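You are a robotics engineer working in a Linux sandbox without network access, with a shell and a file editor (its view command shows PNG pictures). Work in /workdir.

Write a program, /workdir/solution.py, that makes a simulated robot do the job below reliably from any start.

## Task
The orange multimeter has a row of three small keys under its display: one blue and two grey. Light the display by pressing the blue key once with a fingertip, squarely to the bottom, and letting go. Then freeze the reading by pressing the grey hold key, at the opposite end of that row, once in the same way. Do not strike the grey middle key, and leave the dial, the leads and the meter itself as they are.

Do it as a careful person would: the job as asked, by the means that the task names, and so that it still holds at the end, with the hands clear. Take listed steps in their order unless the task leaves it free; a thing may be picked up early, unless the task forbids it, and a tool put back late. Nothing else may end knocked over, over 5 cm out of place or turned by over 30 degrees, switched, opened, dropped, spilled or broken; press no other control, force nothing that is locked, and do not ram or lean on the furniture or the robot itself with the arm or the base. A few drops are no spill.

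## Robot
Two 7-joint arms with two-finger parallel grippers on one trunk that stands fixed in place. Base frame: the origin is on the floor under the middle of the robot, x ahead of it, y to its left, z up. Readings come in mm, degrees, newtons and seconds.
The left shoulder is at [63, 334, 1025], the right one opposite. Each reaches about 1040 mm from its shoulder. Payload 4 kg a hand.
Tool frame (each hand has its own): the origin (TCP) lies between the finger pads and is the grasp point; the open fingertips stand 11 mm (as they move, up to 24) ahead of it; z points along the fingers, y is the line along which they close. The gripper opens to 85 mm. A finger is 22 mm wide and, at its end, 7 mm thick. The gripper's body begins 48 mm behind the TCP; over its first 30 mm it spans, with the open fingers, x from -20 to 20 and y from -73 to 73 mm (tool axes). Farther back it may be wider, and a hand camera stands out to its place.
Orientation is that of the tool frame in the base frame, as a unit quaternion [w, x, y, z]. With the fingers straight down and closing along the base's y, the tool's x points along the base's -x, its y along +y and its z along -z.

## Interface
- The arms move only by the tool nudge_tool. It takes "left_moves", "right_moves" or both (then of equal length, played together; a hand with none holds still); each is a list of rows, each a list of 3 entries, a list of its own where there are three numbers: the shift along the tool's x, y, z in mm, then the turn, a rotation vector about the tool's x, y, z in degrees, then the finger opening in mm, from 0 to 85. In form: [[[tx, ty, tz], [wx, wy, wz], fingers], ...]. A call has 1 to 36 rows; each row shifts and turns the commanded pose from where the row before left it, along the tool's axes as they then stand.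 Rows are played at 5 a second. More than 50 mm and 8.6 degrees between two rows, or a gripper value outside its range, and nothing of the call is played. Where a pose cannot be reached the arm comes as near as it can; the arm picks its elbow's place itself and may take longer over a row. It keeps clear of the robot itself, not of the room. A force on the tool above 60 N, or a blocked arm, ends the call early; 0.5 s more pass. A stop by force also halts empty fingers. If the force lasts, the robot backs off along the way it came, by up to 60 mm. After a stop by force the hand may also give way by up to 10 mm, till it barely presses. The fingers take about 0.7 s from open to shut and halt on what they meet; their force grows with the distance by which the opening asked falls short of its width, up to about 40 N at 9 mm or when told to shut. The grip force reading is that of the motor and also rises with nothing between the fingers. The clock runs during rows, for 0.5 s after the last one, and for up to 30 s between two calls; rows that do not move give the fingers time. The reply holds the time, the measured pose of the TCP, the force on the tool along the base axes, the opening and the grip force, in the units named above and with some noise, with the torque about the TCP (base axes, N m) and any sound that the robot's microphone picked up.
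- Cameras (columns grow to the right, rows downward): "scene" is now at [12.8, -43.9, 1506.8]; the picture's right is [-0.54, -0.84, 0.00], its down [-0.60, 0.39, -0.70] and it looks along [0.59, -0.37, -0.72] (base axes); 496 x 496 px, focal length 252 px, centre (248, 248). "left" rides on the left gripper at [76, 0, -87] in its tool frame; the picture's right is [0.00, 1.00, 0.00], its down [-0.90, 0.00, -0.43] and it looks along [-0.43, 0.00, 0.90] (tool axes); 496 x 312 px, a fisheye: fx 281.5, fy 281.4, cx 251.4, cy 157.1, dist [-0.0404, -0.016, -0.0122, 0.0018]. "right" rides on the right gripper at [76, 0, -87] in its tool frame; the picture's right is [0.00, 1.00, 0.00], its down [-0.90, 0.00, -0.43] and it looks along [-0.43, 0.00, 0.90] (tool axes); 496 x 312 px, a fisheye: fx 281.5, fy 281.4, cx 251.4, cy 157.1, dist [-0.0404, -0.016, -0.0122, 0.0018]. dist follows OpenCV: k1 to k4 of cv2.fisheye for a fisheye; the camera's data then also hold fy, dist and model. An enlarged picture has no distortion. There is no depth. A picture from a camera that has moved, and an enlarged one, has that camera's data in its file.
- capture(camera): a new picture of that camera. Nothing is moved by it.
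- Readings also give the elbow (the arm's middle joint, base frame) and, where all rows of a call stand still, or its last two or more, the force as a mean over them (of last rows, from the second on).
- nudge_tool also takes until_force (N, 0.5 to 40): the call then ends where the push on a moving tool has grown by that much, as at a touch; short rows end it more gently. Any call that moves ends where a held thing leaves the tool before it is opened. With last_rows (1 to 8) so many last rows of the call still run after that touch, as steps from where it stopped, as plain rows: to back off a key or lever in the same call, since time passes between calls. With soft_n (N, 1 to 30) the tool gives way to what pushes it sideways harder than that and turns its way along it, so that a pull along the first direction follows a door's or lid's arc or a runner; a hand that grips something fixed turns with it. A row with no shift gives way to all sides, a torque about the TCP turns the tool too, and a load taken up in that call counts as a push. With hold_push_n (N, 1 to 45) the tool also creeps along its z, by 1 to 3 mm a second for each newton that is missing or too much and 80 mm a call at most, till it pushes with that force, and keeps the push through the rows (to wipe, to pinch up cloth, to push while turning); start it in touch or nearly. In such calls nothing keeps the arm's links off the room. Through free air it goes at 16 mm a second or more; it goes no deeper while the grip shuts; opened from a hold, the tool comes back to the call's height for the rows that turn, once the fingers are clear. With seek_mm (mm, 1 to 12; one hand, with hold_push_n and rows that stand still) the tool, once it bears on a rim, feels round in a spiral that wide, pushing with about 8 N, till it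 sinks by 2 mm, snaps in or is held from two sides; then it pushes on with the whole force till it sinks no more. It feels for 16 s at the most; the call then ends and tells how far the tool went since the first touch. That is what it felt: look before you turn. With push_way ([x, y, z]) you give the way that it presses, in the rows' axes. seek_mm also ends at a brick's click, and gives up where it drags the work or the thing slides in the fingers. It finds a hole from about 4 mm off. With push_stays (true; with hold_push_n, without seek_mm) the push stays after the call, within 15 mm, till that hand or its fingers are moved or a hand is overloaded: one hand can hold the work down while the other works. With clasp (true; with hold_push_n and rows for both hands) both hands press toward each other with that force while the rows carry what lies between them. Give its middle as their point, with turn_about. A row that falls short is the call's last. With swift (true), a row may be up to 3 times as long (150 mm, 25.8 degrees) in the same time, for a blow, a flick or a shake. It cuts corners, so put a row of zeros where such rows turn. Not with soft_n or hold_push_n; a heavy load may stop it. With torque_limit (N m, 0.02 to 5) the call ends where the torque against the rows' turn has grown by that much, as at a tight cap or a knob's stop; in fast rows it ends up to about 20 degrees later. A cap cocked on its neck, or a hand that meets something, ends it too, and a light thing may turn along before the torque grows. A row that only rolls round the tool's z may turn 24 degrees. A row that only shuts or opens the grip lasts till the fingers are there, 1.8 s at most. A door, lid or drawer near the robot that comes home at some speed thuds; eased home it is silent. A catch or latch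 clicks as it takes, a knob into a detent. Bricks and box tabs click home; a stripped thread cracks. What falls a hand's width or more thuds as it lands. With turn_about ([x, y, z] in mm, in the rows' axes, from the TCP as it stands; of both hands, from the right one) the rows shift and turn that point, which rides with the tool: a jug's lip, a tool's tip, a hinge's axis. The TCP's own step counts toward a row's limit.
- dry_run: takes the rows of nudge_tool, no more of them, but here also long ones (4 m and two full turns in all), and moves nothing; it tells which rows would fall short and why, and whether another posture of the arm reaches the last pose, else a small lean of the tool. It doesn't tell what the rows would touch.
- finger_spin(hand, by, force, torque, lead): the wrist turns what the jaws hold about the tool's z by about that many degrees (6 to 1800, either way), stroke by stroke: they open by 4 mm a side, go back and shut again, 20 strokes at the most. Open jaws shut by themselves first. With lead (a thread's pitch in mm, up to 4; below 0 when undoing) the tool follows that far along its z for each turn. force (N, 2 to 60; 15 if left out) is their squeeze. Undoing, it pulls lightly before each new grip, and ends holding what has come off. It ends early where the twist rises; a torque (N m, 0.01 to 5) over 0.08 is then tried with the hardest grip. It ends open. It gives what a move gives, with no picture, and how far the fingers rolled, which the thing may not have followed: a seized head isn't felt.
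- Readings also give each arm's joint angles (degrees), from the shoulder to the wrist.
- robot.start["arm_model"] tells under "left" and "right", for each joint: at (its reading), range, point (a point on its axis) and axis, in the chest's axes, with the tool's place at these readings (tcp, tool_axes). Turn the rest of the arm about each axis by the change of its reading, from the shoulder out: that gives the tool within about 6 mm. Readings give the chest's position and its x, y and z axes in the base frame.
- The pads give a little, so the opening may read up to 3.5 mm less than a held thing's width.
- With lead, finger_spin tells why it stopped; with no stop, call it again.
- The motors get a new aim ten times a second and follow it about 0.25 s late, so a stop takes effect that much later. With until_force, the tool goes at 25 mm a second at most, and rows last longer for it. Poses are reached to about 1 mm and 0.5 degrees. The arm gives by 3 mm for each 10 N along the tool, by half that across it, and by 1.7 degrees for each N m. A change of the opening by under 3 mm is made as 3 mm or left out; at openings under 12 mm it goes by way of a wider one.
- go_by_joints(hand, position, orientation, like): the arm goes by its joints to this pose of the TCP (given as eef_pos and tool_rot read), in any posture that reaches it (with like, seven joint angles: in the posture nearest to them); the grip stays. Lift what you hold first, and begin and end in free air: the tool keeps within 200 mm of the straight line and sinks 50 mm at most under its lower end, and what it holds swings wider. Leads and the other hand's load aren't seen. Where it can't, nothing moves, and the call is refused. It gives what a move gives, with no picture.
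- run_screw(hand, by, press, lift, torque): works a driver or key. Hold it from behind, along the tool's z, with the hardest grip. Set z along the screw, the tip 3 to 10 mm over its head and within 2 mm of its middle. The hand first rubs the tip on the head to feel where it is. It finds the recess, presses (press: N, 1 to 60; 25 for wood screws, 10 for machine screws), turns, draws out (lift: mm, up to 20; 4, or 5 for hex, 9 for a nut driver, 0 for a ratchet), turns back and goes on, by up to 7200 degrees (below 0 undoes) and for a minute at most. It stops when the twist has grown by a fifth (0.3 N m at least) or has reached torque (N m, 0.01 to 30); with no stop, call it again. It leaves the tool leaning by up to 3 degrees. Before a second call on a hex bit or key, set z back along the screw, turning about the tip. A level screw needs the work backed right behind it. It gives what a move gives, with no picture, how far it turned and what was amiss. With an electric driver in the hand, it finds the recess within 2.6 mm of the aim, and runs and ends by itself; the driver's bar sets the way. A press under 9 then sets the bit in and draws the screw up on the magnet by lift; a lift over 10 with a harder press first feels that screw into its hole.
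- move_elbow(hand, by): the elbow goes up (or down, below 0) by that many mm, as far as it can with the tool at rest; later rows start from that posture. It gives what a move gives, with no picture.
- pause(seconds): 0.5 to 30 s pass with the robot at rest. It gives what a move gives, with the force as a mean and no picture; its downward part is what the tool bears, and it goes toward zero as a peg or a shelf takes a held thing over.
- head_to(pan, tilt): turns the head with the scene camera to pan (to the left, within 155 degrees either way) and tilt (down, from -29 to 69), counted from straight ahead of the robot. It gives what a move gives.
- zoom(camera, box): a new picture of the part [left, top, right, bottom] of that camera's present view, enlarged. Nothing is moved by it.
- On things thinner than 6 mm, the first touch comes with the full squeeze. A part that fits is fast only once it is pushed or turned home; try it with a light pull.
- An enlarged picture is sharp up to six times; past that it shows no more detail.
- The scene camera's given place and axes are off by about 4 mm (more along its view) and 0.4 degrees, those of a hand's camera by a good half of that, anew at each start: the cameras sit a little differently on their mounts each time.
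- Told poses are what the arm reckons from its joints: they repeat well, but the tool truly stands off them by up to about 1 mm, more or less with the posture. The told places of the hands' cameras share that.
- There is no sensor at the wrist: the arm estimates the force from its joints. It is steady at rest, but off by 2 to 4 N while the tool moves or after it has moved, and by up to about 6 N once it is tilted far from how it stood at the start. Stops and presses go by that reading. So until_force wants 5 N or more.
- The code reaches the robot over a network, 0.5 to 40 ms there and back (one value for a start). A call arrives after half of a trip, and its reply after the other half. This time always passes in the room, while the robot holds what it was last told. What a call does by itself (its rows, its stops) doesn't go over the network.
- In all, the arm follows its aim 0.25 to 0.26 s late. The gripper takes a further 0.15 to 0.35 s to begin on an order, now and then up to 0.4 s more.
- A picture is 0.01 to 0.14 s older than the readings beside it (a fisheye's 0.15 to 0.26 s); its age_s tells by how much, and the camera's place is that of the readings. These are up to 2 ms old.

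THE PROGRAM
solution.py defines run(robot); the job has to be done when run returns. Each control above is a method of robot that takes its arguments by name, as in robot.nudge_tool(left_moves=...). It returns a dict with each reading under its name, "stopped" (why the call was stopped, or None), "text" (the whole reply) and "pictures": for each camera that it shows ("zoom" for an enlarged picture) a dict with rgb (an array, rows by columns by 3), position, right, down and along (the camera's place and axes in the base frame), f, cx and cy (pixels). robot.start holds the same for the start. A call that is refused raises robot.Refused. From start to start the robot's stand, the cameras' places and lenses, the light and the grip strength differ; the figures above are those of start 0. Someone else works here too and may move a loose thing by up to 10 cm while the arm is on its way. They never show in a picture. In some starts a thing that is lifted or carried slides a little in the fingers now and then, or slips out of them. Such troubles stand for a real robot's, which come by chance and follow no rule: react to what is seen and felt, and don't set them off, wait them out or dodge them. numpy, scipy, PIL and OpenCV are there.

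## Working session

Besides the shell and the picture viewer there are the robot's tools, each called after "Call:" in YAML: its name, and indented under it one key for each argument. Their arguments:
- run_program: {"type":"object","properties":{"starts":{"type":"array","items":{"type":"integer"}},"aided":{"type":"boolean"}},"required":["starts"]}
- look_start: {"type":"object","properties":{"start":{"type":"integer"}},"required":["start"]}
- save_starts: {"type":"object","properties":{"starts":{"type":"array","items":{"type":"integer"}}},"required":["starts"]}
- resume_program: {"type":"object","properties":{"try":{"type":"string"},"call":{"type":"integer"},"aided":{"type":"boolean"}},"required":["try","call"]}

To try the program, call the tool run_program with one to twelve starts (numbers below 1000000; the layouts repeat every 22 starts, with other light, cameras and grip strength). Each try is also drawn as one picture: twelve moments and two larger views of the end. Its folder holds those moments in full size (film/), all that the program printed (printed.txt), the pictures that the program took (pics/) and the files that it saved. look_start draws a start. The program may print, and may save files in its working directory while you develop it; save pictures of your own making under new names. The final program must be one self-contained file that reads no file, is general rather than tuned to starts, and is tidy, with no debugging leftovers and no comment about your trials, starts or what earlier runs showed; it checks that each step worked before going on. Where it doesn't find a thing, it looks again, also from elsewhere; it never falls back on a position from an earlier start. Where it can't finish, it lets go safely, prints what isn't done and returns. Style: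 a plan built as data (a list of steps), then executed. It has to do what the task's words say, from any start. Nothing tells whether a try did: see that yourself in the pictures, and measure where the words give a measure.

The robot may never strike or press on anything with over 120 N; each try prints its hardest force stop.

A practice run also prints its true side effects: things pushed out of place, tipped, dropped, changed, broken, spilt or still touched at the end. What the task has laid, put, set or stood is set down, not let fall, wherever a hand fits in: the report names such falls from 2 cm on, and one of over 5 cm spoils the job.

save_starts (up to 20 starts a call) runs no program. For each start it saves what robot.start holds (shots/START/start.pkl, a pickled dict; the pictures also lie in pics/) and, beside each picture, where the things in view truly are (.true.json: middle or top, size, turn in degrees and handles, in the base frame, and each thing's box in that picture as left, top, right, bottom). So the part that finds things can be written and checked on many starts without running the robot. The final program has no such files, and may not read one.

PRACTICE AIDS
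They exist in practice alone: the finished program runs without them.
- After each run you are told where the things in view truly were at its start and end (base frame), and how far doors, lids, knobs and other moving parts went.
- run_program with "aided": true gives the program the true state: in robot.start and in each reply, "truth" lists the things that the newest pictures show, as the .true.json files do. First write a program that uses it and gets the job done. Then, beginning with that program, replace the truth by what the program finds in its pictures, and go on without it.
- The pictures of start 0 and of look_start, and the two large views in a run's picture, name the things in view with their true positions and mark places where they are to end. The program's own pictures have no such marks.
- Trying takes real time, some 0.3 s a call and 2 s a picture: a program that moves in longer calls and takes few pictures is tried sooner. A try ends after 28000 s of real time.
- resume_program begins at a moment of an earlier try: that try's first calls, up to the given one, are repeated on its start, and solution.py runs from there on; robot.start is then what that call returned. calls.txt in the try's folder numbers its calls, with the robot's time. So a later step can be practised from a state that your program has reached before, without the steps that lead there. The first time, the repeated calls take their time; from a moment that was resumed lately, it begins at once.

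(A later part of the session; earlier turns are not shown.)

Call:
run_program:
  starts: [5511,5512,5513,5514,5515,5516,5517,5518,5519,5520,5521]

```text
start 5511: the program ran to its end; ended at 46 s after 36 calls; force stops 0; side effects: none; picture: runs/021_start5511/film.png
truly, at the start (base frame, mm): multimeter light key middle [596.0, -325.0, 881.0], slid to -0.0 (shut 0.0, open 2.0); multimeter hold key middle [629.0, -290.0, 881.0], slid to -0.0 (shut 0.0, open 2.0); multimeter max key middle [612.0, -307.0, 881.0], slid to -0.0 (shut 0.0, open 2.0); red lead plug middle [528.0, -266.0, 843.0], turned -133.0 degrees; multimeter dial middle [578.0, -275.0, 857.0], turned to 45.0 degrees (shut 0.0, open 135.0); black lead plug middle [541.0, -253.0, 843.0], turned -133.0 degrees; red test probe middle [459.0, -352.0, 786.0], turned 95.0 degrees; lid middle [723.0, -454.0, 1055.0], turned -150.0 degrees; multimeter middle [612.0, -308.0, 853.0], turned -133.0 degrees; water bottle middle [723.0, -454.0, 976.0], turned -150.0 degrees; black test probe middle [421.0, -202.0, 786.0], turned 21.0 degrees; grey spare lead middle [557.0, -393.0, 782.0]; power board mains plug middle [484.0, 216.0, 824.0], turned -90.0 degrees; black power adapter middle [604.0, -450.0, 794.0], turned -84.0 degrees; red test lead middle [353.0, -385.0, 728.0]; backlight strip middle [645.0, -18.0, 804.0], turned -90.0 degrees
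truly, at the end (base frame, mm): multimeter light key middle [596.0, -325.0, 880.0], slid to -0.0 (shut 0.0, open 2.0); multimeter hold key middle [629.0, -289.0, 880.0], slid to -0.0 (shut 0.0, open 2.0); multimeter max key middle [612.0, -307.0, 880.0], slid to -0.0 (shut 0.0, open 2.0); multimeter dial middle [577.0, -275.0, 857.0], turned to 45.0 degrees (shut 0.0, open 135.0); multimeter middle [612.0, -307.0, 853.0], turned -133.0 degrees; black lead plug middle [540.0, -253.0, 843.0], turned -133.0 degrees; red lead plug middle [528.0, -266.0, 843.0], turned -133.0 degrees; lid middle [723.0, -454.0, 1055.0], turned -150.0 degrees; water bottle middle [723.0, -454.0, 976.0], turned -150.0 degrees; grey spare lead middle [557.0, -393.0, 782.0]; black spare lead middle [688.0, -213.0, 782.0]; red test probe middle [459.0, -352.0, 786.0], turned 95.0 degrees; backlight strip middle [645.0, -114.0, 804.0], turned -90.0 degrees; black test probe middle [421.0, -202.0, 786.0], turned 21.0 degrees; black power adapter middle [604.0, -450.0, 794.0], turned -84.0 degrees; adapter cord middle [746.0, -352.0, 800.0]
truly, parts that move: multimeter light key slides from 0 (shut) to 2 (open) mm: -0 at the start, -0 to 1.5 on the way, -0 at the end; multimeter hold key slides from 0 (shut) to 2 (open) mm: -0 at the start, -0 to 1.5 on the way, -0 at the end; multimeter max key slides from 0 (shut) to 2 (open) mm: -0 at the start, -0 to -0 on the way, -0 at the end; multimeter dial turns from 0 (shut) to 135 (open) degrees: 45 at the start, 45 to 45 on the way, 45 at the end
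Pressed the blue key; clicks heard: 1.
Pressed the hold key; clicks heard: 1.
Done: the display is lit, the hold key has been pressed and the hand is clear.

start 5512: the program ran to its end; ended at 47 s after 37 calls; force stops 0; side effects: none; picture: runs/021_start5512/film.png
truly, at the start (base frame, mm): multimeter light key middle [646.0, -325.0, 881.0], slid to -0.0 (shut 0.0, open 2.0); multimeter hold key middle [679.0, -290.0, 881.0], slid to -0.0 (shut 0.0, open 2.0); multimeter max key middle [662.0, -307.0, 881.0], slid to -0.0 (shut 0.0, open 2.0); black test probe middle [472.0, -202.0, 786.0], turned 21.0 degrees; red lead plug middle [578.0, -266.0, 843.0], turned -133.0 degrees; red test probe middle [509.0, -351.0, 786.0], turned 95.0 degrees; multimeter dial middle [628.0, -275.0, 857.0], turned to 45.0 degrees (shut 0.0, open 135.0); red test lead middle [403.0, -385.0, 728.0]; multimeter middle [662.0, -307.0, 853.0], turned -133.0 degrees; power board mains plug middle [534.0, 216.0, 824.0], turned -90.0 degrees; black test lead middle [386.0, -269.0, 689.0]; grey spare lead middle [607.0, -393.0, 782.0]; backlight strip middle [695.0, 46.0, 804.0], turned -90.0 degrees; backlight strip middle [695.0, 14.0, 804.0], turned -90.0 degrees; backlight strip middle [695.0, 78.0, 804.0], turned -90.0 degrees; backlight strip middle [695.0, -18.0, 804.0], turned -90.0 degrees
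truly, at the end (base frame, mm): multimeter light key middle [646.0, -325.0, 881.0], slid to -0.0 (shut 0.0, open 2.0); multimeter hold key middle [679.0, -289.0, 880.0], slid to -0.0 (shut 0.0, open 2.0); multimeter max key middle [662.0, -307.0, 880.0], slid to -0.0 (shut 0.0, open 2.0); multimeter dial middle [628.0, -275.0, 857.0], turned to 45.0 degrees (shut 0.0, open 135.0); multimeter middle [662.0, -307.0, 853.0], turned -133.0 degrees; black lead plug middle [590.0, -253.0, 843.0], turned -133.0 degrees; red lead plug middle [578.0, -266.0, 843.0], turned -133.0 degrees; lid middle [773.0, -454.0, 1055.0], turned -150.0 degrees; water bottle middle [773.0, -454.0, 976.0], turned -150.0 degrees; grey spare lead middle [607.0, -393.0, 782.0]; black spare lead middle [738.0, -212.0, 782.0]; red test probe middle [509.0, -351.0, 786.0], turned 95.0 degrees; backlight strip middle [695.0, -114.0, 804.0], turned -90.0 degrees; black test probe middle [472.0, -202.0, 786.0], turned 21.0 degrees; black power adapter middle [654.0, -449.0, 794.0], turned -84.0 degrees; adapter cord middle [796.0, -352.0, 800.0]
truly, parts that move: multimeter light key slides from 0 (shut) to 2 (open) mm: -0 at the start, -0 to 1.5 on the way, -0 at the end; multimeter hold key slides from 0 (shut) to 2 (open) mm: -0 at the start, -0 to 1.5 on the way, -0 at the end; multimeter max key slides from 0 (shut) to 2 (open) mm: -0 at the start, -0 to -0 on the way, -0 at the end; multimeter dial turns from 0 (shut) to 135 (open) degrees: 45 at the start, 45 to 45 on the way, 45 at the end; multimeter tilt stand turns from 0 (shut) to 45 (open) degrees: -0 at the start, -0 to -0 on the way, -0 at the end
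Pressed the blue key; clicks heard: 1.
Pressed the hold key; clicks heard: 1.
Done: the display is lit, the hold key has been pressed and the hand is clear.

start 5513: the program ran to its end; ended at 45 s after 36 calls; force stops 0; side effects: none; picture: runs/021_start5513/film.png
truly, at the start (base frame, mm): multimeter light key middle [596.0, -325.0, 881.0], slid to -0.0 (shut 0.0, open 2.0); multimeter hold key middle [629.0, -290.0, 881.0], slid to -0.0 (shut 0.0, open 2.0); multimeter max key middle [612.0, -307.0, 881.0], slid to -0.0 (shut 0.0, open 2.0); backlight strip middle [645.0, 14.0, 804.0], turned -90.0 degrees; backlight strip middle [645.0, -18.0, 804.0], turned -90.0 degrees; backlight strip middle [645.0, 46.0, 804.0], turned -90.0 degrees; backlight strip middle [645.0, -50.0, 804.0], turned -90.0 degrees; backlight strip middle [645.0, 78.0, 804.0], turned -90.0 degrees; backlight strip middle [645.0, -82.0, 804.0], turned -90.0 degrees; backlight strip middle [645.0, -114.0, 804.0], turned -90.0 degrees; power board mains plug middle [484.0, 216.0, 824.0], turned -90.0 degrees; black lead plug middle [541.0, -253.0, 843.0], turned -133.0 degrees; red lead plug middle [528.0, -266.0, 843.0], turned -133.0 degrees; red test probe middle [459.0, -351.0, 786.0], turned 95.0 degrees; multimeter dial middle [578.0, -275.0, 857.0], turned to 45.0 degrees (shut 0.0, open 135.0); black test probe middle [422.0, -202.0, 786.0], turned 21.0 degrees
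truly, at the end (base frame, mm): multimeter light key middle [596.0, -325.0, 880.0], slid to -0.0 (shut 0.0, open 2.0); multimeter hold key middle [629.0, -289.0, 880.0], slid to -0.0 (shut 0.0, open 2.0); multimeter max key middle [612.0, -307.0, 880.0], slid to -0.0 (shut 0.0, open 2.0); multimeter dial middle [578.0, -275.0, 857.0], turned to 45.0 degrees (shut 0.0, open 135.0); multimeter middle [612.0, -307.0, 853.0], turned -133.0 degrees; black lead plug middle [540.0, -252.0, 843.0], turned -133.0 degrees; red lead plug middle [528.0, -266.0, 843.0], turned -133.0 degrees; water bottle middle [723.0, -454.0, 976.0], turned -150.0 degrees; power board mains plug middle [484.0, 216.0, 824.0], turned -90.0 degrees; grey spare lead middle [557.0, -393.0, 782.0]; black spare lead middle [688.0, -212.0, 782.0]; red test probe middle [459.0, -351.0, 786.0], turned 95.0 degrees; backlight strip middle [645.0, -114.0, 804.0], turned -90.0 degrees; brown power board middle [598.0, 285.0, 823.0], turned -90.0 degrees; backlight strip middle [645.0, 78.0, 804.0], turned -90.0 degrees; black test probe middle [422.0, -202.0, 786.0], turned 21.0 degrees
truly, parts that move: multimeter light key slides from 0 (shut) to 2 (open) mm: -0 at the start, -0 to 1.5 on the way, -0 at the end; multimeter hold key slides from 0 (shut) to 2 (open) mm: -0 at the start, -0 to 1.5 on the way, -0 at the end; multimeter max key slides from 0 (shut) to 2 (open) mm: -0 at the start, -0 to -0 on the way, -0 at the end; multimeter dial turns from 0 (shut) to 135 (open) degrees: 45 at the start, 45 to 45 on the way, 45 at the end
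Pressed the blue key; clicks heard: 1.
Pressed the hold key; clicks heard: 1.
Done: the display is lit, the hold key has been pressed and the hand is clear.

start 5514: the program ran to its end; ended at 47 s after 36 calls; force stops 0; side effects: none; picture: runs/021_start5514/film.png
truly, at the start (base frame, mm): multimeter light key middle [646.0, -325.0, 881.0], slid to -0.0 (shut 0.0, open 2.0); multimeter hold key middle [679.0, -290.0, 881.0], slid to -0.0 (shut 0.0, open 2.0); multimeter max key middle [662.0, -307.0, 881.0], slid to -0.0 (shut 0.0, open 2.0); red test probe middle [509.0, -351.0, 786.0], turned 95.0 degrees; black test probe middle [472.0, -202.0, 786.0], turned 21.0 degrees; red lead plug middle [578.0, -266.0, 843.0], turned -133.0 degrees; red test lead middle [403.0, -385.0, 728.0]; power board mains plug middle [534.0, 216.0, 824.0], turned -90.0 degrees; multimeter dial middle [628.0, -275.0, 857.0], turned to 45.0 degrees (shut 0.0, open 135.0); black test lead middle [386.0, -269.0, 689.0]; backlight strip middle [695.0, -18.0, 804.0], turned -90.0 degrees; backlight strip middle [695.0, 14.0, 804.0], turned -90.0 degrees; backlight strip middle [695.0, 46.0, 804.0], turned -90.0 degrees; backlight strip middle [695.0, -50.0, 804.0], turned -90.0 degrees; multimeter middle [662.0, -307.0, 853.0], turned -133.0 degrees; backlight strip middle [695.0, -82.0, 804.0], turned -90.0 degrees
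truly, at the end (base frame, mm): multimeter light key middle [646.0, -324.0, 880.0], slid to -0.0 (shut 0.0, open 2.0); multimeter hold key middle [679.0, -289.0, 880.0], slid to -0.0 (shut 0.0, open 2.0); multimeter max key middle [662.0, -307.0, 880.0], slid to -0.0 (shut 0.0, open 2.0); multimeter dial middle [628.0, -275.0, 857.0], turned to 45.0 degrees (shut 0.0, open 135.0); multimeter middle [662.0, -307.0, 853.0], turned -133.0 degrees; black lead plug middle [590.0, -252.0, 843.0], turned -133.0 degrees; red lead plug middle [578.0, -266.0, 843.0], turned -133.0 degrees; lid middle [773.0, -454.0, 1055.0], turned -150.0 degrees; water bottle middle [773.0, -454.0, 976.0], turned -150.0 degrees; grey spare lead middle [607.0, -393.0, 782.0]; black spare lead middle [738.0, -212.0, 782.0]; red test probe middle [509.0, -352.0, 786.0], turned 95.0 degrees; backlight strip middle [695.0, -114.0, 804.0], turned -90.0 degrees; black test probe middle [472.0, -202.0, 786.0], turned 21.0 degrees; black power adapter middle [654.0, -449.0, 794.0], turned -84.0 degrees; adapter cord middle [796.0, -352.0, 800.0]
truly, parts that move: multimeter light key slides from 0 (shut) to 2 (open) mm: -0 at the start, -0 to 1.5 on the way, -0 at the end; multimeter hold key slides from 0 (shut) to 2 (open) mm: -0 at the start, -0 to 1.5 on the way, -0 at the end; multimeter max key slides from 0 (shut) to 2 (open) mm: -0 at the start, -0 to -0 on the way, -0 at the end; multimeter dial turns from 0 (shut) to 135 (open) degrees: 45 at the start, 45 to 45 on the way, 45 at the end
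Pressed the blue key; clicks heard: 1.
Pressed the hold key; clicks heard: 1.
Done: the display is lit, the hold key has been pressed and the hand is clear.

start 5515: the program ran to its end; ended at 45 s after 37 calls; force stops 0; side effects: none; picture: runs/021_start5515/film.png
truly, at the start (base frame, mm): multimeter light key middle [646.0, -325.0, 881.0], slid to -0.0 (shut 0.0, open 2.0); multimeter hold key middle [679.0, -290.0, 881.0], slid to -0.0 (shut 0.0, open 2.0); multimeter max key middle [662.0, -307.0, 881.0], slid to -0.0 (shut 0.0, open 2.0); backlight strip middle [695.0, -18.0, 804.0], turned -90.0 degrees; backlight strip middle [695.0, 14.0, 804.0], turned -90.0 degrees; backlight strip middle [695.0, -50.0, 804.0], turned -90.0 degrees; backlight strip middle [695.0, 46.0, 804.0], turned -90.0 degrees; backlight strip middle [695.0, -82.0, 804.0], turned -90.0 degrees; backlight strip middle [695.0, 78.0, 804.0], turned -90.0 degrees; backlight strip middle [695.0, -114.0, 804.0], turned -90.0 degrees; power board mains plug middle [534.0, 216.0, 824.0], turned -90.0 degrees; black lead plug middle [591.0, -253.0, 843.0], turned -133.0 degrees; red lead plug middle [578.0, -266.0, 843.0], turned -133.0 degrees; red test probe middle [509.0, -351.0, 786.0], turned 95.0 degrees; multimeter dial middle [628.0, -275.0, 857.0], turned to 45.0 degrees (shut 0.0, open 135.0); black test probe middle [472.0, -202.0, 786.0], turned 21.0 degrees
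truly, at the end (base frame, mm): multimeter light key middle [646.0, -325.0, 880.0], slid to -0.0 (shut 0.0, open 2.0); multimeter hold key middle [679.0, -289.0, 880.0], slid to -0.0 (shut 0.0, open 2.0); multimeter max key middle [662.0, -307.0, 880.0], slid to -0.0 (shut 0.0, open 2.0); multimeter dial middle [627.0, -275.0, 857.0], turned to 45.0 degrees (shut 0.0, open 135.0); multimeter middle [662.0, -307.0, 853.0], turned -133.0 degrees; black lead plug middle [590.0, -253.0, 843.0], turned -133.0 degrees; red lead plug middle [578.0, -266.0, 843.0], turned -133.0 degrees; lid middle [773.0, -454.0, 1055.0], turned -150.0 degrees; water bottle middle [773.0, -454.0, 976.0], turned -150.0 degrees; power board mains plug middle [534.0, 216.0, 824.0], turned -90.0 degrees; grey spare lead middle [607.0, -393.0, 782.0]; black spare lead middle [738.0, -212.0, 782.0]; red test probe middle [509.0, -352.0, 786.0], turned 95.0 degrees; backlight strip middle [695.0, -114.0, 804.0], turned -90.0 degrees; black test probe middle [472.0, -202.0, 786.0], turned 21.0 degrees; black power adapter middle [654.0, -449.0, 794.0], turned -84.0 degrees
truly, parts that move: multimeter light key slides from 0 (shut) to 2 (open) mm: -0 at the start, -0 to 1.5 on the way, -0 at the end; multimeter hold key slides from 0 (shut) to 2 (open) mm: -0 at the start, -0 to 1.5 on the way, -0 at the end; multimeter max key slides from 0 (shut) to 2 (open) mm: -0 at the start, -0 to -0 on the way, -0 at the end; multimeter dial turns from 0 (shut) to 135 (open) degrees: 45 at the start, 45 to 45 on the way, 45 at the end
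Pressed the blue key; clicks heard: 1.
Pressed the hold key; clicks heard: 1.
Done: the display is lit, the hold key has been pressed and the hand is clear.

start 5516: the program ran to its end; ended at 46 s after 36 calls; force stops 0; side effects: none; picture: runs/021_start5516/film.png
truly, at the start (base frame, mm): multimeter light key middle [646.0, -325.0, 881.0], slid to -0.0 (shut 0.0, open 2.0); multimeter hold key middle [679.0, -290.0, 881.0], slid to -0.0 (shut 0.0, open 2.0); multimeter max key middle [662.0, -307.0, 881.0], slid to -0.0 (shut 0.0, open 2.0); power board mains plug middle [534.0, 216.0, 824.0], turned -90.0 degrees; backlight strip middle [695.0, 46.0, 804.0], turned -90.0 degrees; backlight strip middle [695.0, 78.0, 804.0], turned -90.0 degrees; black test probe middle [472.0, -202.0, 786.0], turned 21.0 degrees; backlight strip middle [695.0, 14.0, 804.0], turned -90.0 degrees; red test probe middle [509.0, -351.0, 786.0], turned 95.0 degrees; backlight strip middle [695.0, -18.0, 804.0], turned -90.0 degrees; red lead plug middle [578.0, -266.0, 843.0], turned -133.0 degrees; backlight strip middle [695.0, -50.0, 804.0], turned -90.0 degrees; black lead plug middle [591.0, -253.0, 843.0], turned -133.0 degrees; red test lead middle [403.0, -385.0, 728.0]; backlight strip middle [695.0, -82.0, 804.0], turned -90.0 degrees; brown power board middle [648.0, 285.0, 823.0], turned -90.0 degrees
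truly, at the end (base frame, mm): multimeter light key middle [646.0, -324.0, 880.0], slid to -0.0 (shut 0.0, open 2.0); multimeter hold key middle [679.0, -289.0, 880.0], slid to -0.0 (shut 0.0, open 2.0); multimeter max key middle [662.0, -307.0, 880.0], slid to -0.0 (shut 0.0, open 2.0); multimeter dial middle [628.0, -275.0, 857.0], turned to 45.0 degrees (shut 0.0, open 135.0); multimeter middle [662.0, -307.0, 853.0], turned -133.0 degrees; black lead plug middle [590.0, -252.0, 843.0], turned -133.0 degrees; red lead plug middle [578.0, -266.0, 843.0], turned -133.0 degrees; lid middle [773.0, -454.0, 1055.0], turned -150.0 degrees; water bottle middle [773.0, -454.0, 976.0], turned -150.0 degrees; grey spare lead middle [607.0, -393.0, 782.0]; black spare lead middle [738.0, -212.0, 782.0]; red test probe middle [509.0, -352.0, 786.0], turned 95.0 degrees; backlight strip middle [695.0, -114.0, 804.0], turned -90.0 degrees; power board mains plug middle [534.0, 216.0, 824.0], turned -90.0 degrees; black test probe middle [472.0, -202.0, 786.0], turned 21.0 degrees; black power adapter middle [654.0, -449.0, 794.0], turned -84.0 degrees
truly, parts that move: multimeter light key slides from 0 (shut) to 2 (open) mm: -0 at the start, -0 to 1.5 on the way, -0 at the end; multimeter hold key slides from 0 (shut) to 2 (open) mm: -0 at the start, -0 to 1.5 on the way, -0 at the end; multimeter max key slides from 0 (shut) to 2 (open) mm: -0 at the start, -0 to -0 on the way, -0 at the end; multimeter dial turns from 0 (shut) to 135 (open) degrees: 45 at the start, 45 to 45 on the way, 45 at the end; multimeter tilt stand turns from 0 (shut) to 45 (open) degrees: -0 at the start, -0 to -0 on the way, -0 at the end
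Pressed the blue key; clicks heard: 1.
Pressed the hold key; clicks heard: 1.
Done: the display is lit, the hold key has been pressed and the hand is clear.

start 5517: the program ran to its end; ended at 41 s after 36 calls; force stops 0; side effects: none; picture: runs/021_start5517/film.png
truly, at the start (base frame, mm): multimeter light key middle [646.0, -325.0, 881.0], slid to -0.0 (shut 0.0, open 2.0); multimeter hold key middle [679.0, -290.0, 881.0], slid to -0.0 (shut 0.0, open 2.0); multimeter max key middle [662.0, -307.0, 881.0], slid to -0.0 (shut 0.0, open 2.0); black test probe middle [471.0, -202.0, 786.0], turned 21.0 degrees; multimeter dial middle [628.0, -275.0, 857.0], turned to 45.0 degrees (shut 0.0, open 135.0); red test probe middle [509.0, -352.0, 786.0], turned 95.0 degrees; multimeter middle [662.0, -308.0, 853.0], turned -133.0 degrees; backlight strip middle [695.0, -18.0, 804.0], turned -90.0 degrees; backlight strip middle [695.0, 46.0, 804.0], turned -90.0 degrees; backlight strip middle [695.0, 14.0, 804.0], turned -90.0 degrees; backlight strip middle [695.0, -50.0, 804.0], turned -90.0 degrees; backlight strip middle [695.0, 78.0, 804.0], turned -90.0 degrees; red test lead middle [403.0, -385.0, 728.0]; backlight strip middle [695.0, -82.0, 804.0], turned -90.0 degrees
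truly, at the end (base frame, mm): multimeter light key middle [646.0, -325.0, 880.0], slid to -0.0 (shut 0.0, open 2.0); multimeter hold key middle [678.0, -289.0, 880.0], slid to -0.0 (shut 0.0, open 2.0); multimeter max key middle [662.0, -307.0, 880.0], slid to -0.0 (shut 0.0, open 2.0); multimeter dial middle [627.0, -275.0, 857.0], turned to 45.0 degrees (shut 0.0, open 135.0); multimeter middle [662.0, -307.0, 853.0], turned -133.0 degrees; black lead plug middle [590.0, -252.0, 843.0], turned -133.0 degrees; red lead plug middle [578.0, -266.0, 843.0], turned -133.0 degrees; lid middle [773.0, -454.0, 1055.0], turned -150.0 degrees; water bottle middle [773.0, -454.0, 976.0], turned -150.0 degrees; grey spare lead middle [607.0, -393.0, 782.0]; black spare lead middle [738.0, -213.0, 782.0]; red test probe middle [509.0, -352.0, 786.0], turned 95.0 degrees; backlight strip middle [695.0, -114.0, 804.0], turned -90.0 degrees; black test probe middle [471.0, -202.0, 786.0], turned 21.0 degrees; black power adapter middle [654.0, -450.0, 794.0], turned -84.0 degrees; adapter cord middle [796.0, -352.0, 800.0]
truly, parts that move: multimeter light key slides from 0 (shut) to 2 (open) mm: -0 at the start, -0 to 1.5 on the way, -0 at the end; multimeter hold key slides from 0 (shut) to 2 (open) mm: -0 at the start, -0 to 1.5 on the way, -0 at the end; multimeter max key slides from 0 (shut) to 2 (open) mm: -0 at the start, -0 to -0 on the way, -0 at the end; multimeter dial turns from 0 (shut) to 135 (open) degrees: 45 at the start, 45 to 45 on the way, 45 at the end
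Pressed the blue key; clicks heard: 1.
Pressed the hold key; clicks heard: 1.
Done: the display is lit, the hold key has been pressed and the hand is clear.

start 5518: the program ran to its end; ended at 46 s after 37 calls; force stops 0; side effects: none; picture: runs/021_start5518/film.png
truly, at the start (base frame, mm): multimeter light key middle [646.0, -325.0, 881.0], slid to -0.0 (shut 0.0, open 2.0); multimeter hold key middle [679.0, -290.0, 881.0], slid to -0.0 (shut 0.0, open 2.0); multimeter max key middle [662.0, -307.0, 881.0], slid to -0.0 (shut 0.0, open 2.0); red test probe middle [509.0, -352.0, 786.0], turned 95.0 degrees; black test probe middle [471.0, -202.0, 786.0], turned 21.0 degrees; red test lead middle [403.0, -385.0, 728.0]; red lead plug middle [578.0, -266.0, 843.0], turned -133.0 degrees; power board mains plug middle [534.0, 216.0, 824.0], turned -90.0 degrees; multimeter dial middle [628.0, -275.0, 857.0], turned to 45.0 degrees (shut 0.0, open 135.0); black test lead middle [386.0, -269.0, 689.0]; multimeter middle [662.0, -308.0, 853.0], turned -133.0 degrees; grey spare lead middle [607.0, -393.0, 782.0]; backlight strip middle [695.0, 46.0, 804.0], turned -90.0 degrees; backlight strip middle [695.0, 14.0, 804.0], turned -90.0 degrees; backlight strip middle [695.0, -18.0, 804.0], turned -90.0 degrees; backlight strip middle [695.0, 78.0, 804.0], turned -90.0 degrees
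truly, at the end (base frame, mm): multimeter light key middle [646.0, -325.0, 880.0], slid to -0.0 (shut 0.0, open 2.0); multimeter hold key middle [678.0, -290.0, 880.0], slid to -0.0 (shut 0.0, open 2.0); multimeter max key middle [662.0, -307.0, 880.0], slid to -0.0 (shut 0.0, open 2.0); multimeter dial middle [627.0, -275.0, 857.0], turned to 45.0 degrees (shut 0.0, open 135.0); multimeter middle [662.0, -307.0, 853.0], turned -133.0 degrees; black lead plug middle [590.0, -253.0, 843.0], turned -133.0 degrees; red lead plug middle [578.0, -266.0, 843.0], turned -133.0 degrees; lid middle [773.0, -454.0, 1055.0], turned -150.0 degrees; water bottle middle [773.0, -454.0, 976.0], turned -150.0 degrees; grey spare lead middle [607.0, -393.0, 782.0]; black spare lead middle [738.0, -213.0, 782.0]; red test probe middle [509.0, -352.0, 786.0], turned 95.0 degrees; backlight strip middle [695.0, -114.0, 804.0], turned -90.0 degrees; black test probe middle [471.0, -202.0, 786.0], turned 21.0 degrees; black power adapter middle [654.0, -450.0, 794.0], turned -84.0 degrees; adapter cord middle [796.0, -352.0, 800.0]
truly, parts that move: multimeter light key slides from 0 (shut) to 2 (open) mm: -0 at the start, -0 to 1.5 on the way, -0 at the end; multimeter hold key slides from 0 (shut) to 2 (open) mm: -0 at the start, -0 to 1.5 on the way, -0 at the end; multimeter max key slides from 0 (shut) to 2 (open) mm: -0 at the start, -0 to -0 on the way, -0 at the end; multimeter dial turns from 0 (shut) to 135 (open) degrees: 45 at the start, 45 to 45 on the way, 45 at the end
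Pressed the blue key; clicks heard: 1.
Pressed the hold key; clicks heard: 1.
Done: the display is lit, the hold key has been pressed and the hand is clear.

start 5519: the program ran to its end; ended at 46 s after 40 calls; force stops 0; side effects: none; picture: runs/021_start5519/film.png
truly, at the start (base frame, mm): multimeter light key middle [646.0, -325.0, 881.0], slid to -0.0 (shut 0.0, open 2.0); multimeter hold key middle [679.0, -290.0, 881.0], slid to -0.0 (shut 0.0, open 2.0); multimeter max key middle [662.0, -307.0, 881.0], slid to -0.0 (shut 0.0, open 2.0); black test probe middle [472.0, -202.0, 786.0], turned 21.0 degrees; red test probe middle [509.0, -351.0, 786.0], turned 95.0 degrees; power board mains plug middle [534.0, 216.0, 824.0], turned -90.0 degrees; red lead plug middle [578.0, -266.0, 843.0], turned -133.0 degrees; red test lead middle [403.0, -385.0, 728.0]; multimeter dial middle [628.0, -275.0, 857.0], turned to 45.0 degrees (shut 0.0, open 135.0); black test lead middle [386.0, -269.0, 689.0]; backlight strip middle [695.0, -18.0, 804.0], turned -90.0 degrees; multimeter middle [662.0, -307.0, 853.0], turned -133.0 degrees; backlight strip middle [695.0, 14.0, 804.0], turned -90.0 degrees; backlight strip middle [695.0, -50.0, 804.0], turned -90.0 degrees; backlight strip middle [695.0, 46.0, 804.0], turned -90.0 degrees; backlight strip middle [695.0, -82.0, 804.0], turned -90.0 degrees
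truly, at the end (base frame, mm): multimeter light key middle [646.0, -325.0, 880.0], slid to -0.0 (shut 0.0, open 2.0); multimeter hold key middle [678.0, -289.0, 880.0], slid to -0.0 (shut 0.0, open 2.0); multimeter max key middle [662.0, -307.0, 880.0], slid to -0.0 (shut 0.0, open 2.0); multimeter dial middle [627.0, -275.0, 857.0], turned to 45.0 degrees (shut 0.0, open 135.0); multimeter middle [662.0, -307.0, 853.0], turned -133.0 degrees; black lead plug middle [590.0, -253.0, 843.0], turned -133.0 degrees; red lead plug middle [578.0, -266.0, 843.0], turned -133.0 degrees; water bottle middle [773.0, -454.0, 976.0], turned -150.0 degrees; grey spare lead middle [607.0, -393.0, 782.0]; black spare lead middle [738.0, -212.0, 782.0]; red test probe middle [509.0, -352.0, 786.0], turned 95.0 degrees; backlight strip middle [695.0, -114.0, 804.0], turned -90.0 degrees; power board mains plug middle [534.0, 216.0, 824.0], turned -90.0 degrees; black test probe middle [472.0, -202.0, 786.0], turned 21.0 degrees; black power adapter middle [654.0, -449.0, 794.0], turned -84.0 degrees; adapter cord middle [796.0, -352.0, 800.0]
truly, parts that move: multimeter light key slides from 0 (shut) to 2 (open) mm: -0 at the start, -0 to 1.5 on the way, -0 at the end; multimeter hold key slides from 0 (shut) to 2 (open) mm: -0 at the start, -0 to 1.5 on the way, -0 at the end; multimeter max key slides from 0 (shut) to 2 (open) mm: -0 at the start, -0 to -0 on the way, -0 at the end; multimeter dial turns from 0 (shut) to 135 (open) degrees: 45 at the start, 45 to 45 on the way, 45 at the end; multimeter tilt stand turns from 0 (shut) to 45 (open) degrees: -0 at the start, -0 to -0 on the way, -0 at the end
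Pressed the blue key; clicks heard: 1.
Pressed the hold key; clicks heard: 1.
Done: the display is lit, the hold key has been pressed and the hand is clear.

start 5520: the program ran to its end; ended at 46 s after 37 calls; force stops 0; side effects: none; picture: runs/021_start5520/film.png
truly, at the start (base frame, mm): multimeter light key middle [646.0, -325.0, 881.0], slid to -0.0 (shut 0.0, open 2.0); multimeter hold key middle [679.0, -290.0, 881.0], slid to -0.0 (shut 0.0, open 2.0); multimeter max key middle [662.0, -307.0, 881.0], slid to -0.0 (shut 0.0, open 2.0); red test probe middle [509.0, -351.0, 786.0], turned 95.0 degrees; multimeter dial middle [628.0, -275.0, 857.0], turned to 45.0 degrees (shut 0.0, open 135.0); lid middle [773.0, -454.0, 1055.0], turned -150.0 degrees; power board mains plug middle [534.0, 216.0, 824.0], turned -90.0 degrees; multimeter middle [662.0, -307.0, 853.0], turned -133.0 degrees; black test probe middle [472.0, -202.0, 786.0], turned 21.0 degrees; backlight strip middle [695.0, -18.0, 804.0], turned -90.0 degrees; water bottle middle [773.0, -454.0, 976.0], turned -150.0 degrees; backlight strip middle [695.0, 14.0, 804.0], turned -90.0 degrees; backlight strip middle [695.0, -50.0, 804.0], turned -90.0 degrees; grey spare lead middle [607.0, -393.0, 782.0]; backlight strip middle [695.0, 46.0, 804.0], turned -90.0 degrees; backlight strip middle [695.0, -82.0, 804.0], turned -90.0 degrees
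truly, at the end (base frame, mm): multimeter light key middle [646.0, -324.0, 880.0], slid to -0.0 (shut 0.0, open 2.0); multimeter hold key middle [679.0, -289.0, 880.0], slid to -0.0 (shut 0.0, open 2.0); multimeter max key middle [662.0, -307.0, 880.0], slid to -0.0 (shut 0.0, open 2.0); multimeter dial middle [627.0, -275.0, 856.0], turned to 45.0 degrees (shut 0.0, open 135.0); multimeter middle [662.0, -307.0, 853.0], turned -133.0 degrees; black lead plug middle [590.0, -252.0, 843.0], turned -133.0 degrees; red lead plug middle [578.0, -266.0, 843.0], turned -133.0 degrees; lid middle [773.0, -454.0, 1055.0], turned -150.0 degrees; water bottle middle [773.0, -454.0, 976.0], turned -150.0 degrees; grey spare lead middle [607.0, -393.0, 782.0]; black spare lead middle [738.0, -212.0, 782.0]; red test probe middle [509.0, -351.0, 786.0], turned 95.0 degrees; backlight strip middle [695.0, -114.0, 804.0], turned -90.0 degrees; black test probe middle [472.0, -202.0, 786.0], turned 21.0 degrees; black power adapter middle [654.0, -449.0, 794.0], turned -84.0 degrees; adapter cord middle [796.0, -352.0, 800.0]
truly, parts that move: multimeter light key slides from 0 (shut) to 2 (open) mm: -0 at the start, -0 to 1.5 on the way, -0 at the end; multimeter hold key slides from 0 (shut) to 2 (open) mm: -0 at the start, -0 to 1.5 on the way, -0 at the end; multimeter max key slides from 0 (shut) to 2 (open) mm: -0 at the start, -0 to -0 on the way, -0 at the end; multimeter dial turns from 0 (shut) to 135 (open) degrees: 45 at the start, 45 to 45 on the way, 45 at the end
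Pressed the blue key; clicks heard: 1.
Pressed the hold key; clicks heard: 1.
Done: the display is lit, the hold key has been pressed and the hand is clear.

start 5521: the program ran to its end; ended at 46 s after 36 calls; force stops 0; side effects: none; picture: runs/021_start5521/film.png
truly, at the start (base frame, mm): multimeter light key middle [646.0, -325.0, 881.0], slid to -0.0 (shut 0.0, open 2.0); multimeter hold key middle [679.0, -290.0, 881.0], slid to -0.0 (shut 0.0, open 2.0); multimeter max key middle [662.0, -307.0, 881.0], slid to -0.0 (shut 0.0, open 2.0); red test probe middle [509.0, -351.0, 786.0], turned 95.0 degrees; multimeter dial middle [628.0, -275.0, 857.0], turned to 45.0 degrees (shut 0.0, open 135.0); lid middle [773.0, -454.0, 1055.0], turned -150.0 degrees; multimeter middle [662.0, -307.0, 853.0], turned -133.0 degrees; black test probe middle [472.0, -202.0, 786.0], turned 21.0 degrees; red test lead middle [403.0, -385.0, 728.0]; backlight strip middle [695.0, -18.0, 804.0], turned -90.0 degrees; grey spare lead middle [607.0, -393.0, 782.0]; backlight strip middle [695.0, 14.0, 804.0], turned -90.0 degrees; backlight strip middle [695.0, -50.0, 804.0], turned -90.0 degrees; water bottle middle [773.0, -454.0, 976.0], turned -150.0 degrees; backlight strip middle [695.0, 46.0, 804.0], turned -90.0 degrees; backlight strip middle [695.0, -82.0, 804.0], turned -90.0 degrees
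truly, at the end (base frame, mm): multimeter light key middle [646.0, -325.0, 881.0], slid to -0.0 (shut 0.0, open 2.0); multimeter hold key middle [679.0, -290.0, 881.0], slid to -0.0 (shut 0.0, open 2.0); multimeter max key middle [662.0, -307.0, 881.0], slid to -0.0 (shut 0.0, open 2.0); multimeter dial middle [628.0, -275.0, 857.0], turned to 45.0 degrees (shut 0.0, open 135.0); multimeter middle [662.0, -307.0, 853.0], turned -133.0 degrees; black lead plug middle [590.0, -253.0, 843.0], turned -133.0 degrees; red lead plug middle [578.0, -266.0, 843.0], turned -133.0 degrees; lid middle [773.0, -454.0, 1055.0], turned -150.0 degrees; water bottle middle [773.0, -454.0, 976.0], turned -150.0 degrees; grey spare lead middle [607.0, -393.0, 782.0]; black spare lead middle [738.0, -212.0, 782.0]; red test probe middle [509.0, -352.0, 786.0], turned 95.0 degrees; backlight strip middle [695.0, -114.0, 804.0], turned -90.0 degrees; black test probe middle [472.0, -202.0, 786.0], turned 21.0 degrees; black power adapter middle [654.0, -449.0, 794.0], turned -84.0 degrees; adapter cord middle [796.0, -352.0, 800.0]
truly, parts that move: multimeter light key slides from 0 (shut) to 2 (open) mm: -0 at the start, -0 to 1.5 on the way, -0 at the end; multimeter hold key slides from 0 (shut) to 2 (open) mm: -0 at the start, -0 to 1.5 on the way, -0 at the end; multimeter max key slides from 0 (shut) to 2 (open) mm: -0 at the start, -0 to -0 on the way, -0 at the end; multimeter dial turns from 0 (shut) to 135 (open) degrees: 45 at the start, 45 to 45 on the way, 45 at the end
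Pressed the blue key; clicks heard: 1.
Pressed the hold key; clicks heard: 1.
Done: the display is lit, the hold key has been pressed and the hand is clear.
```

```bash
cd /workdir && md5sum solution.py runs/021_start5521/solution.py && grep -n "open(\|truth\|pickle\|import " solution.py; python3 - <<'E'
import glob
from PIL import Image, ImageDraw
W=150
M=Image.new('RGB',(W*8,W*3))
for i,r in enumerate(sorted(glob.glob('runs/021*'))):
    fs=sorted(glob.glob(r+'/pics/*_zoom.png'))
    for j,f in enumerate((fs[-9],fs[-1])):
        im=Image.open(f).convert('RGB'); im.thumbnail((W,W))
        ImageDraw.Draw(im).text((24,2),r[-4:]+(' before',' end')[j],fill=(255,255,0))
        M.paste(im,(((i%4)*2+j)*W,(i//4)*W))
im=Image.open(sorted(glob.glob('runs/021_start5521/pics/*_right.png'))[-1]).convert('RGB'); im.thumbnail((2*W,W)); M.paste(im,(6*W,2*W))
M.save('dev/m021.png')
E
```

```text
1894ccf49743e57d4d3b5463619422b8  solution.py
1894ccf49743e57d4d3b5463619422b8  runs/021_start5521/solution.py
7:from dataclasses import dataclass
9:import cv2
10:import numpy as np
11:from scipy.ndimage import gaussian_filter1d, map_coordinates
12:from scipy.optimize import least_squares
13:from scipy.spatial.transform import Rotation
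```

View /workdir/dev/m021.png

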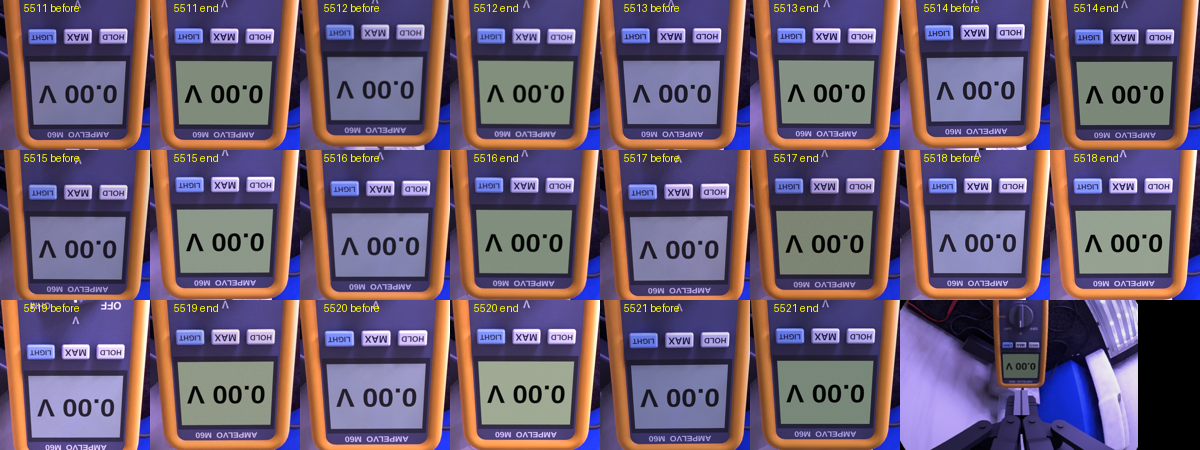

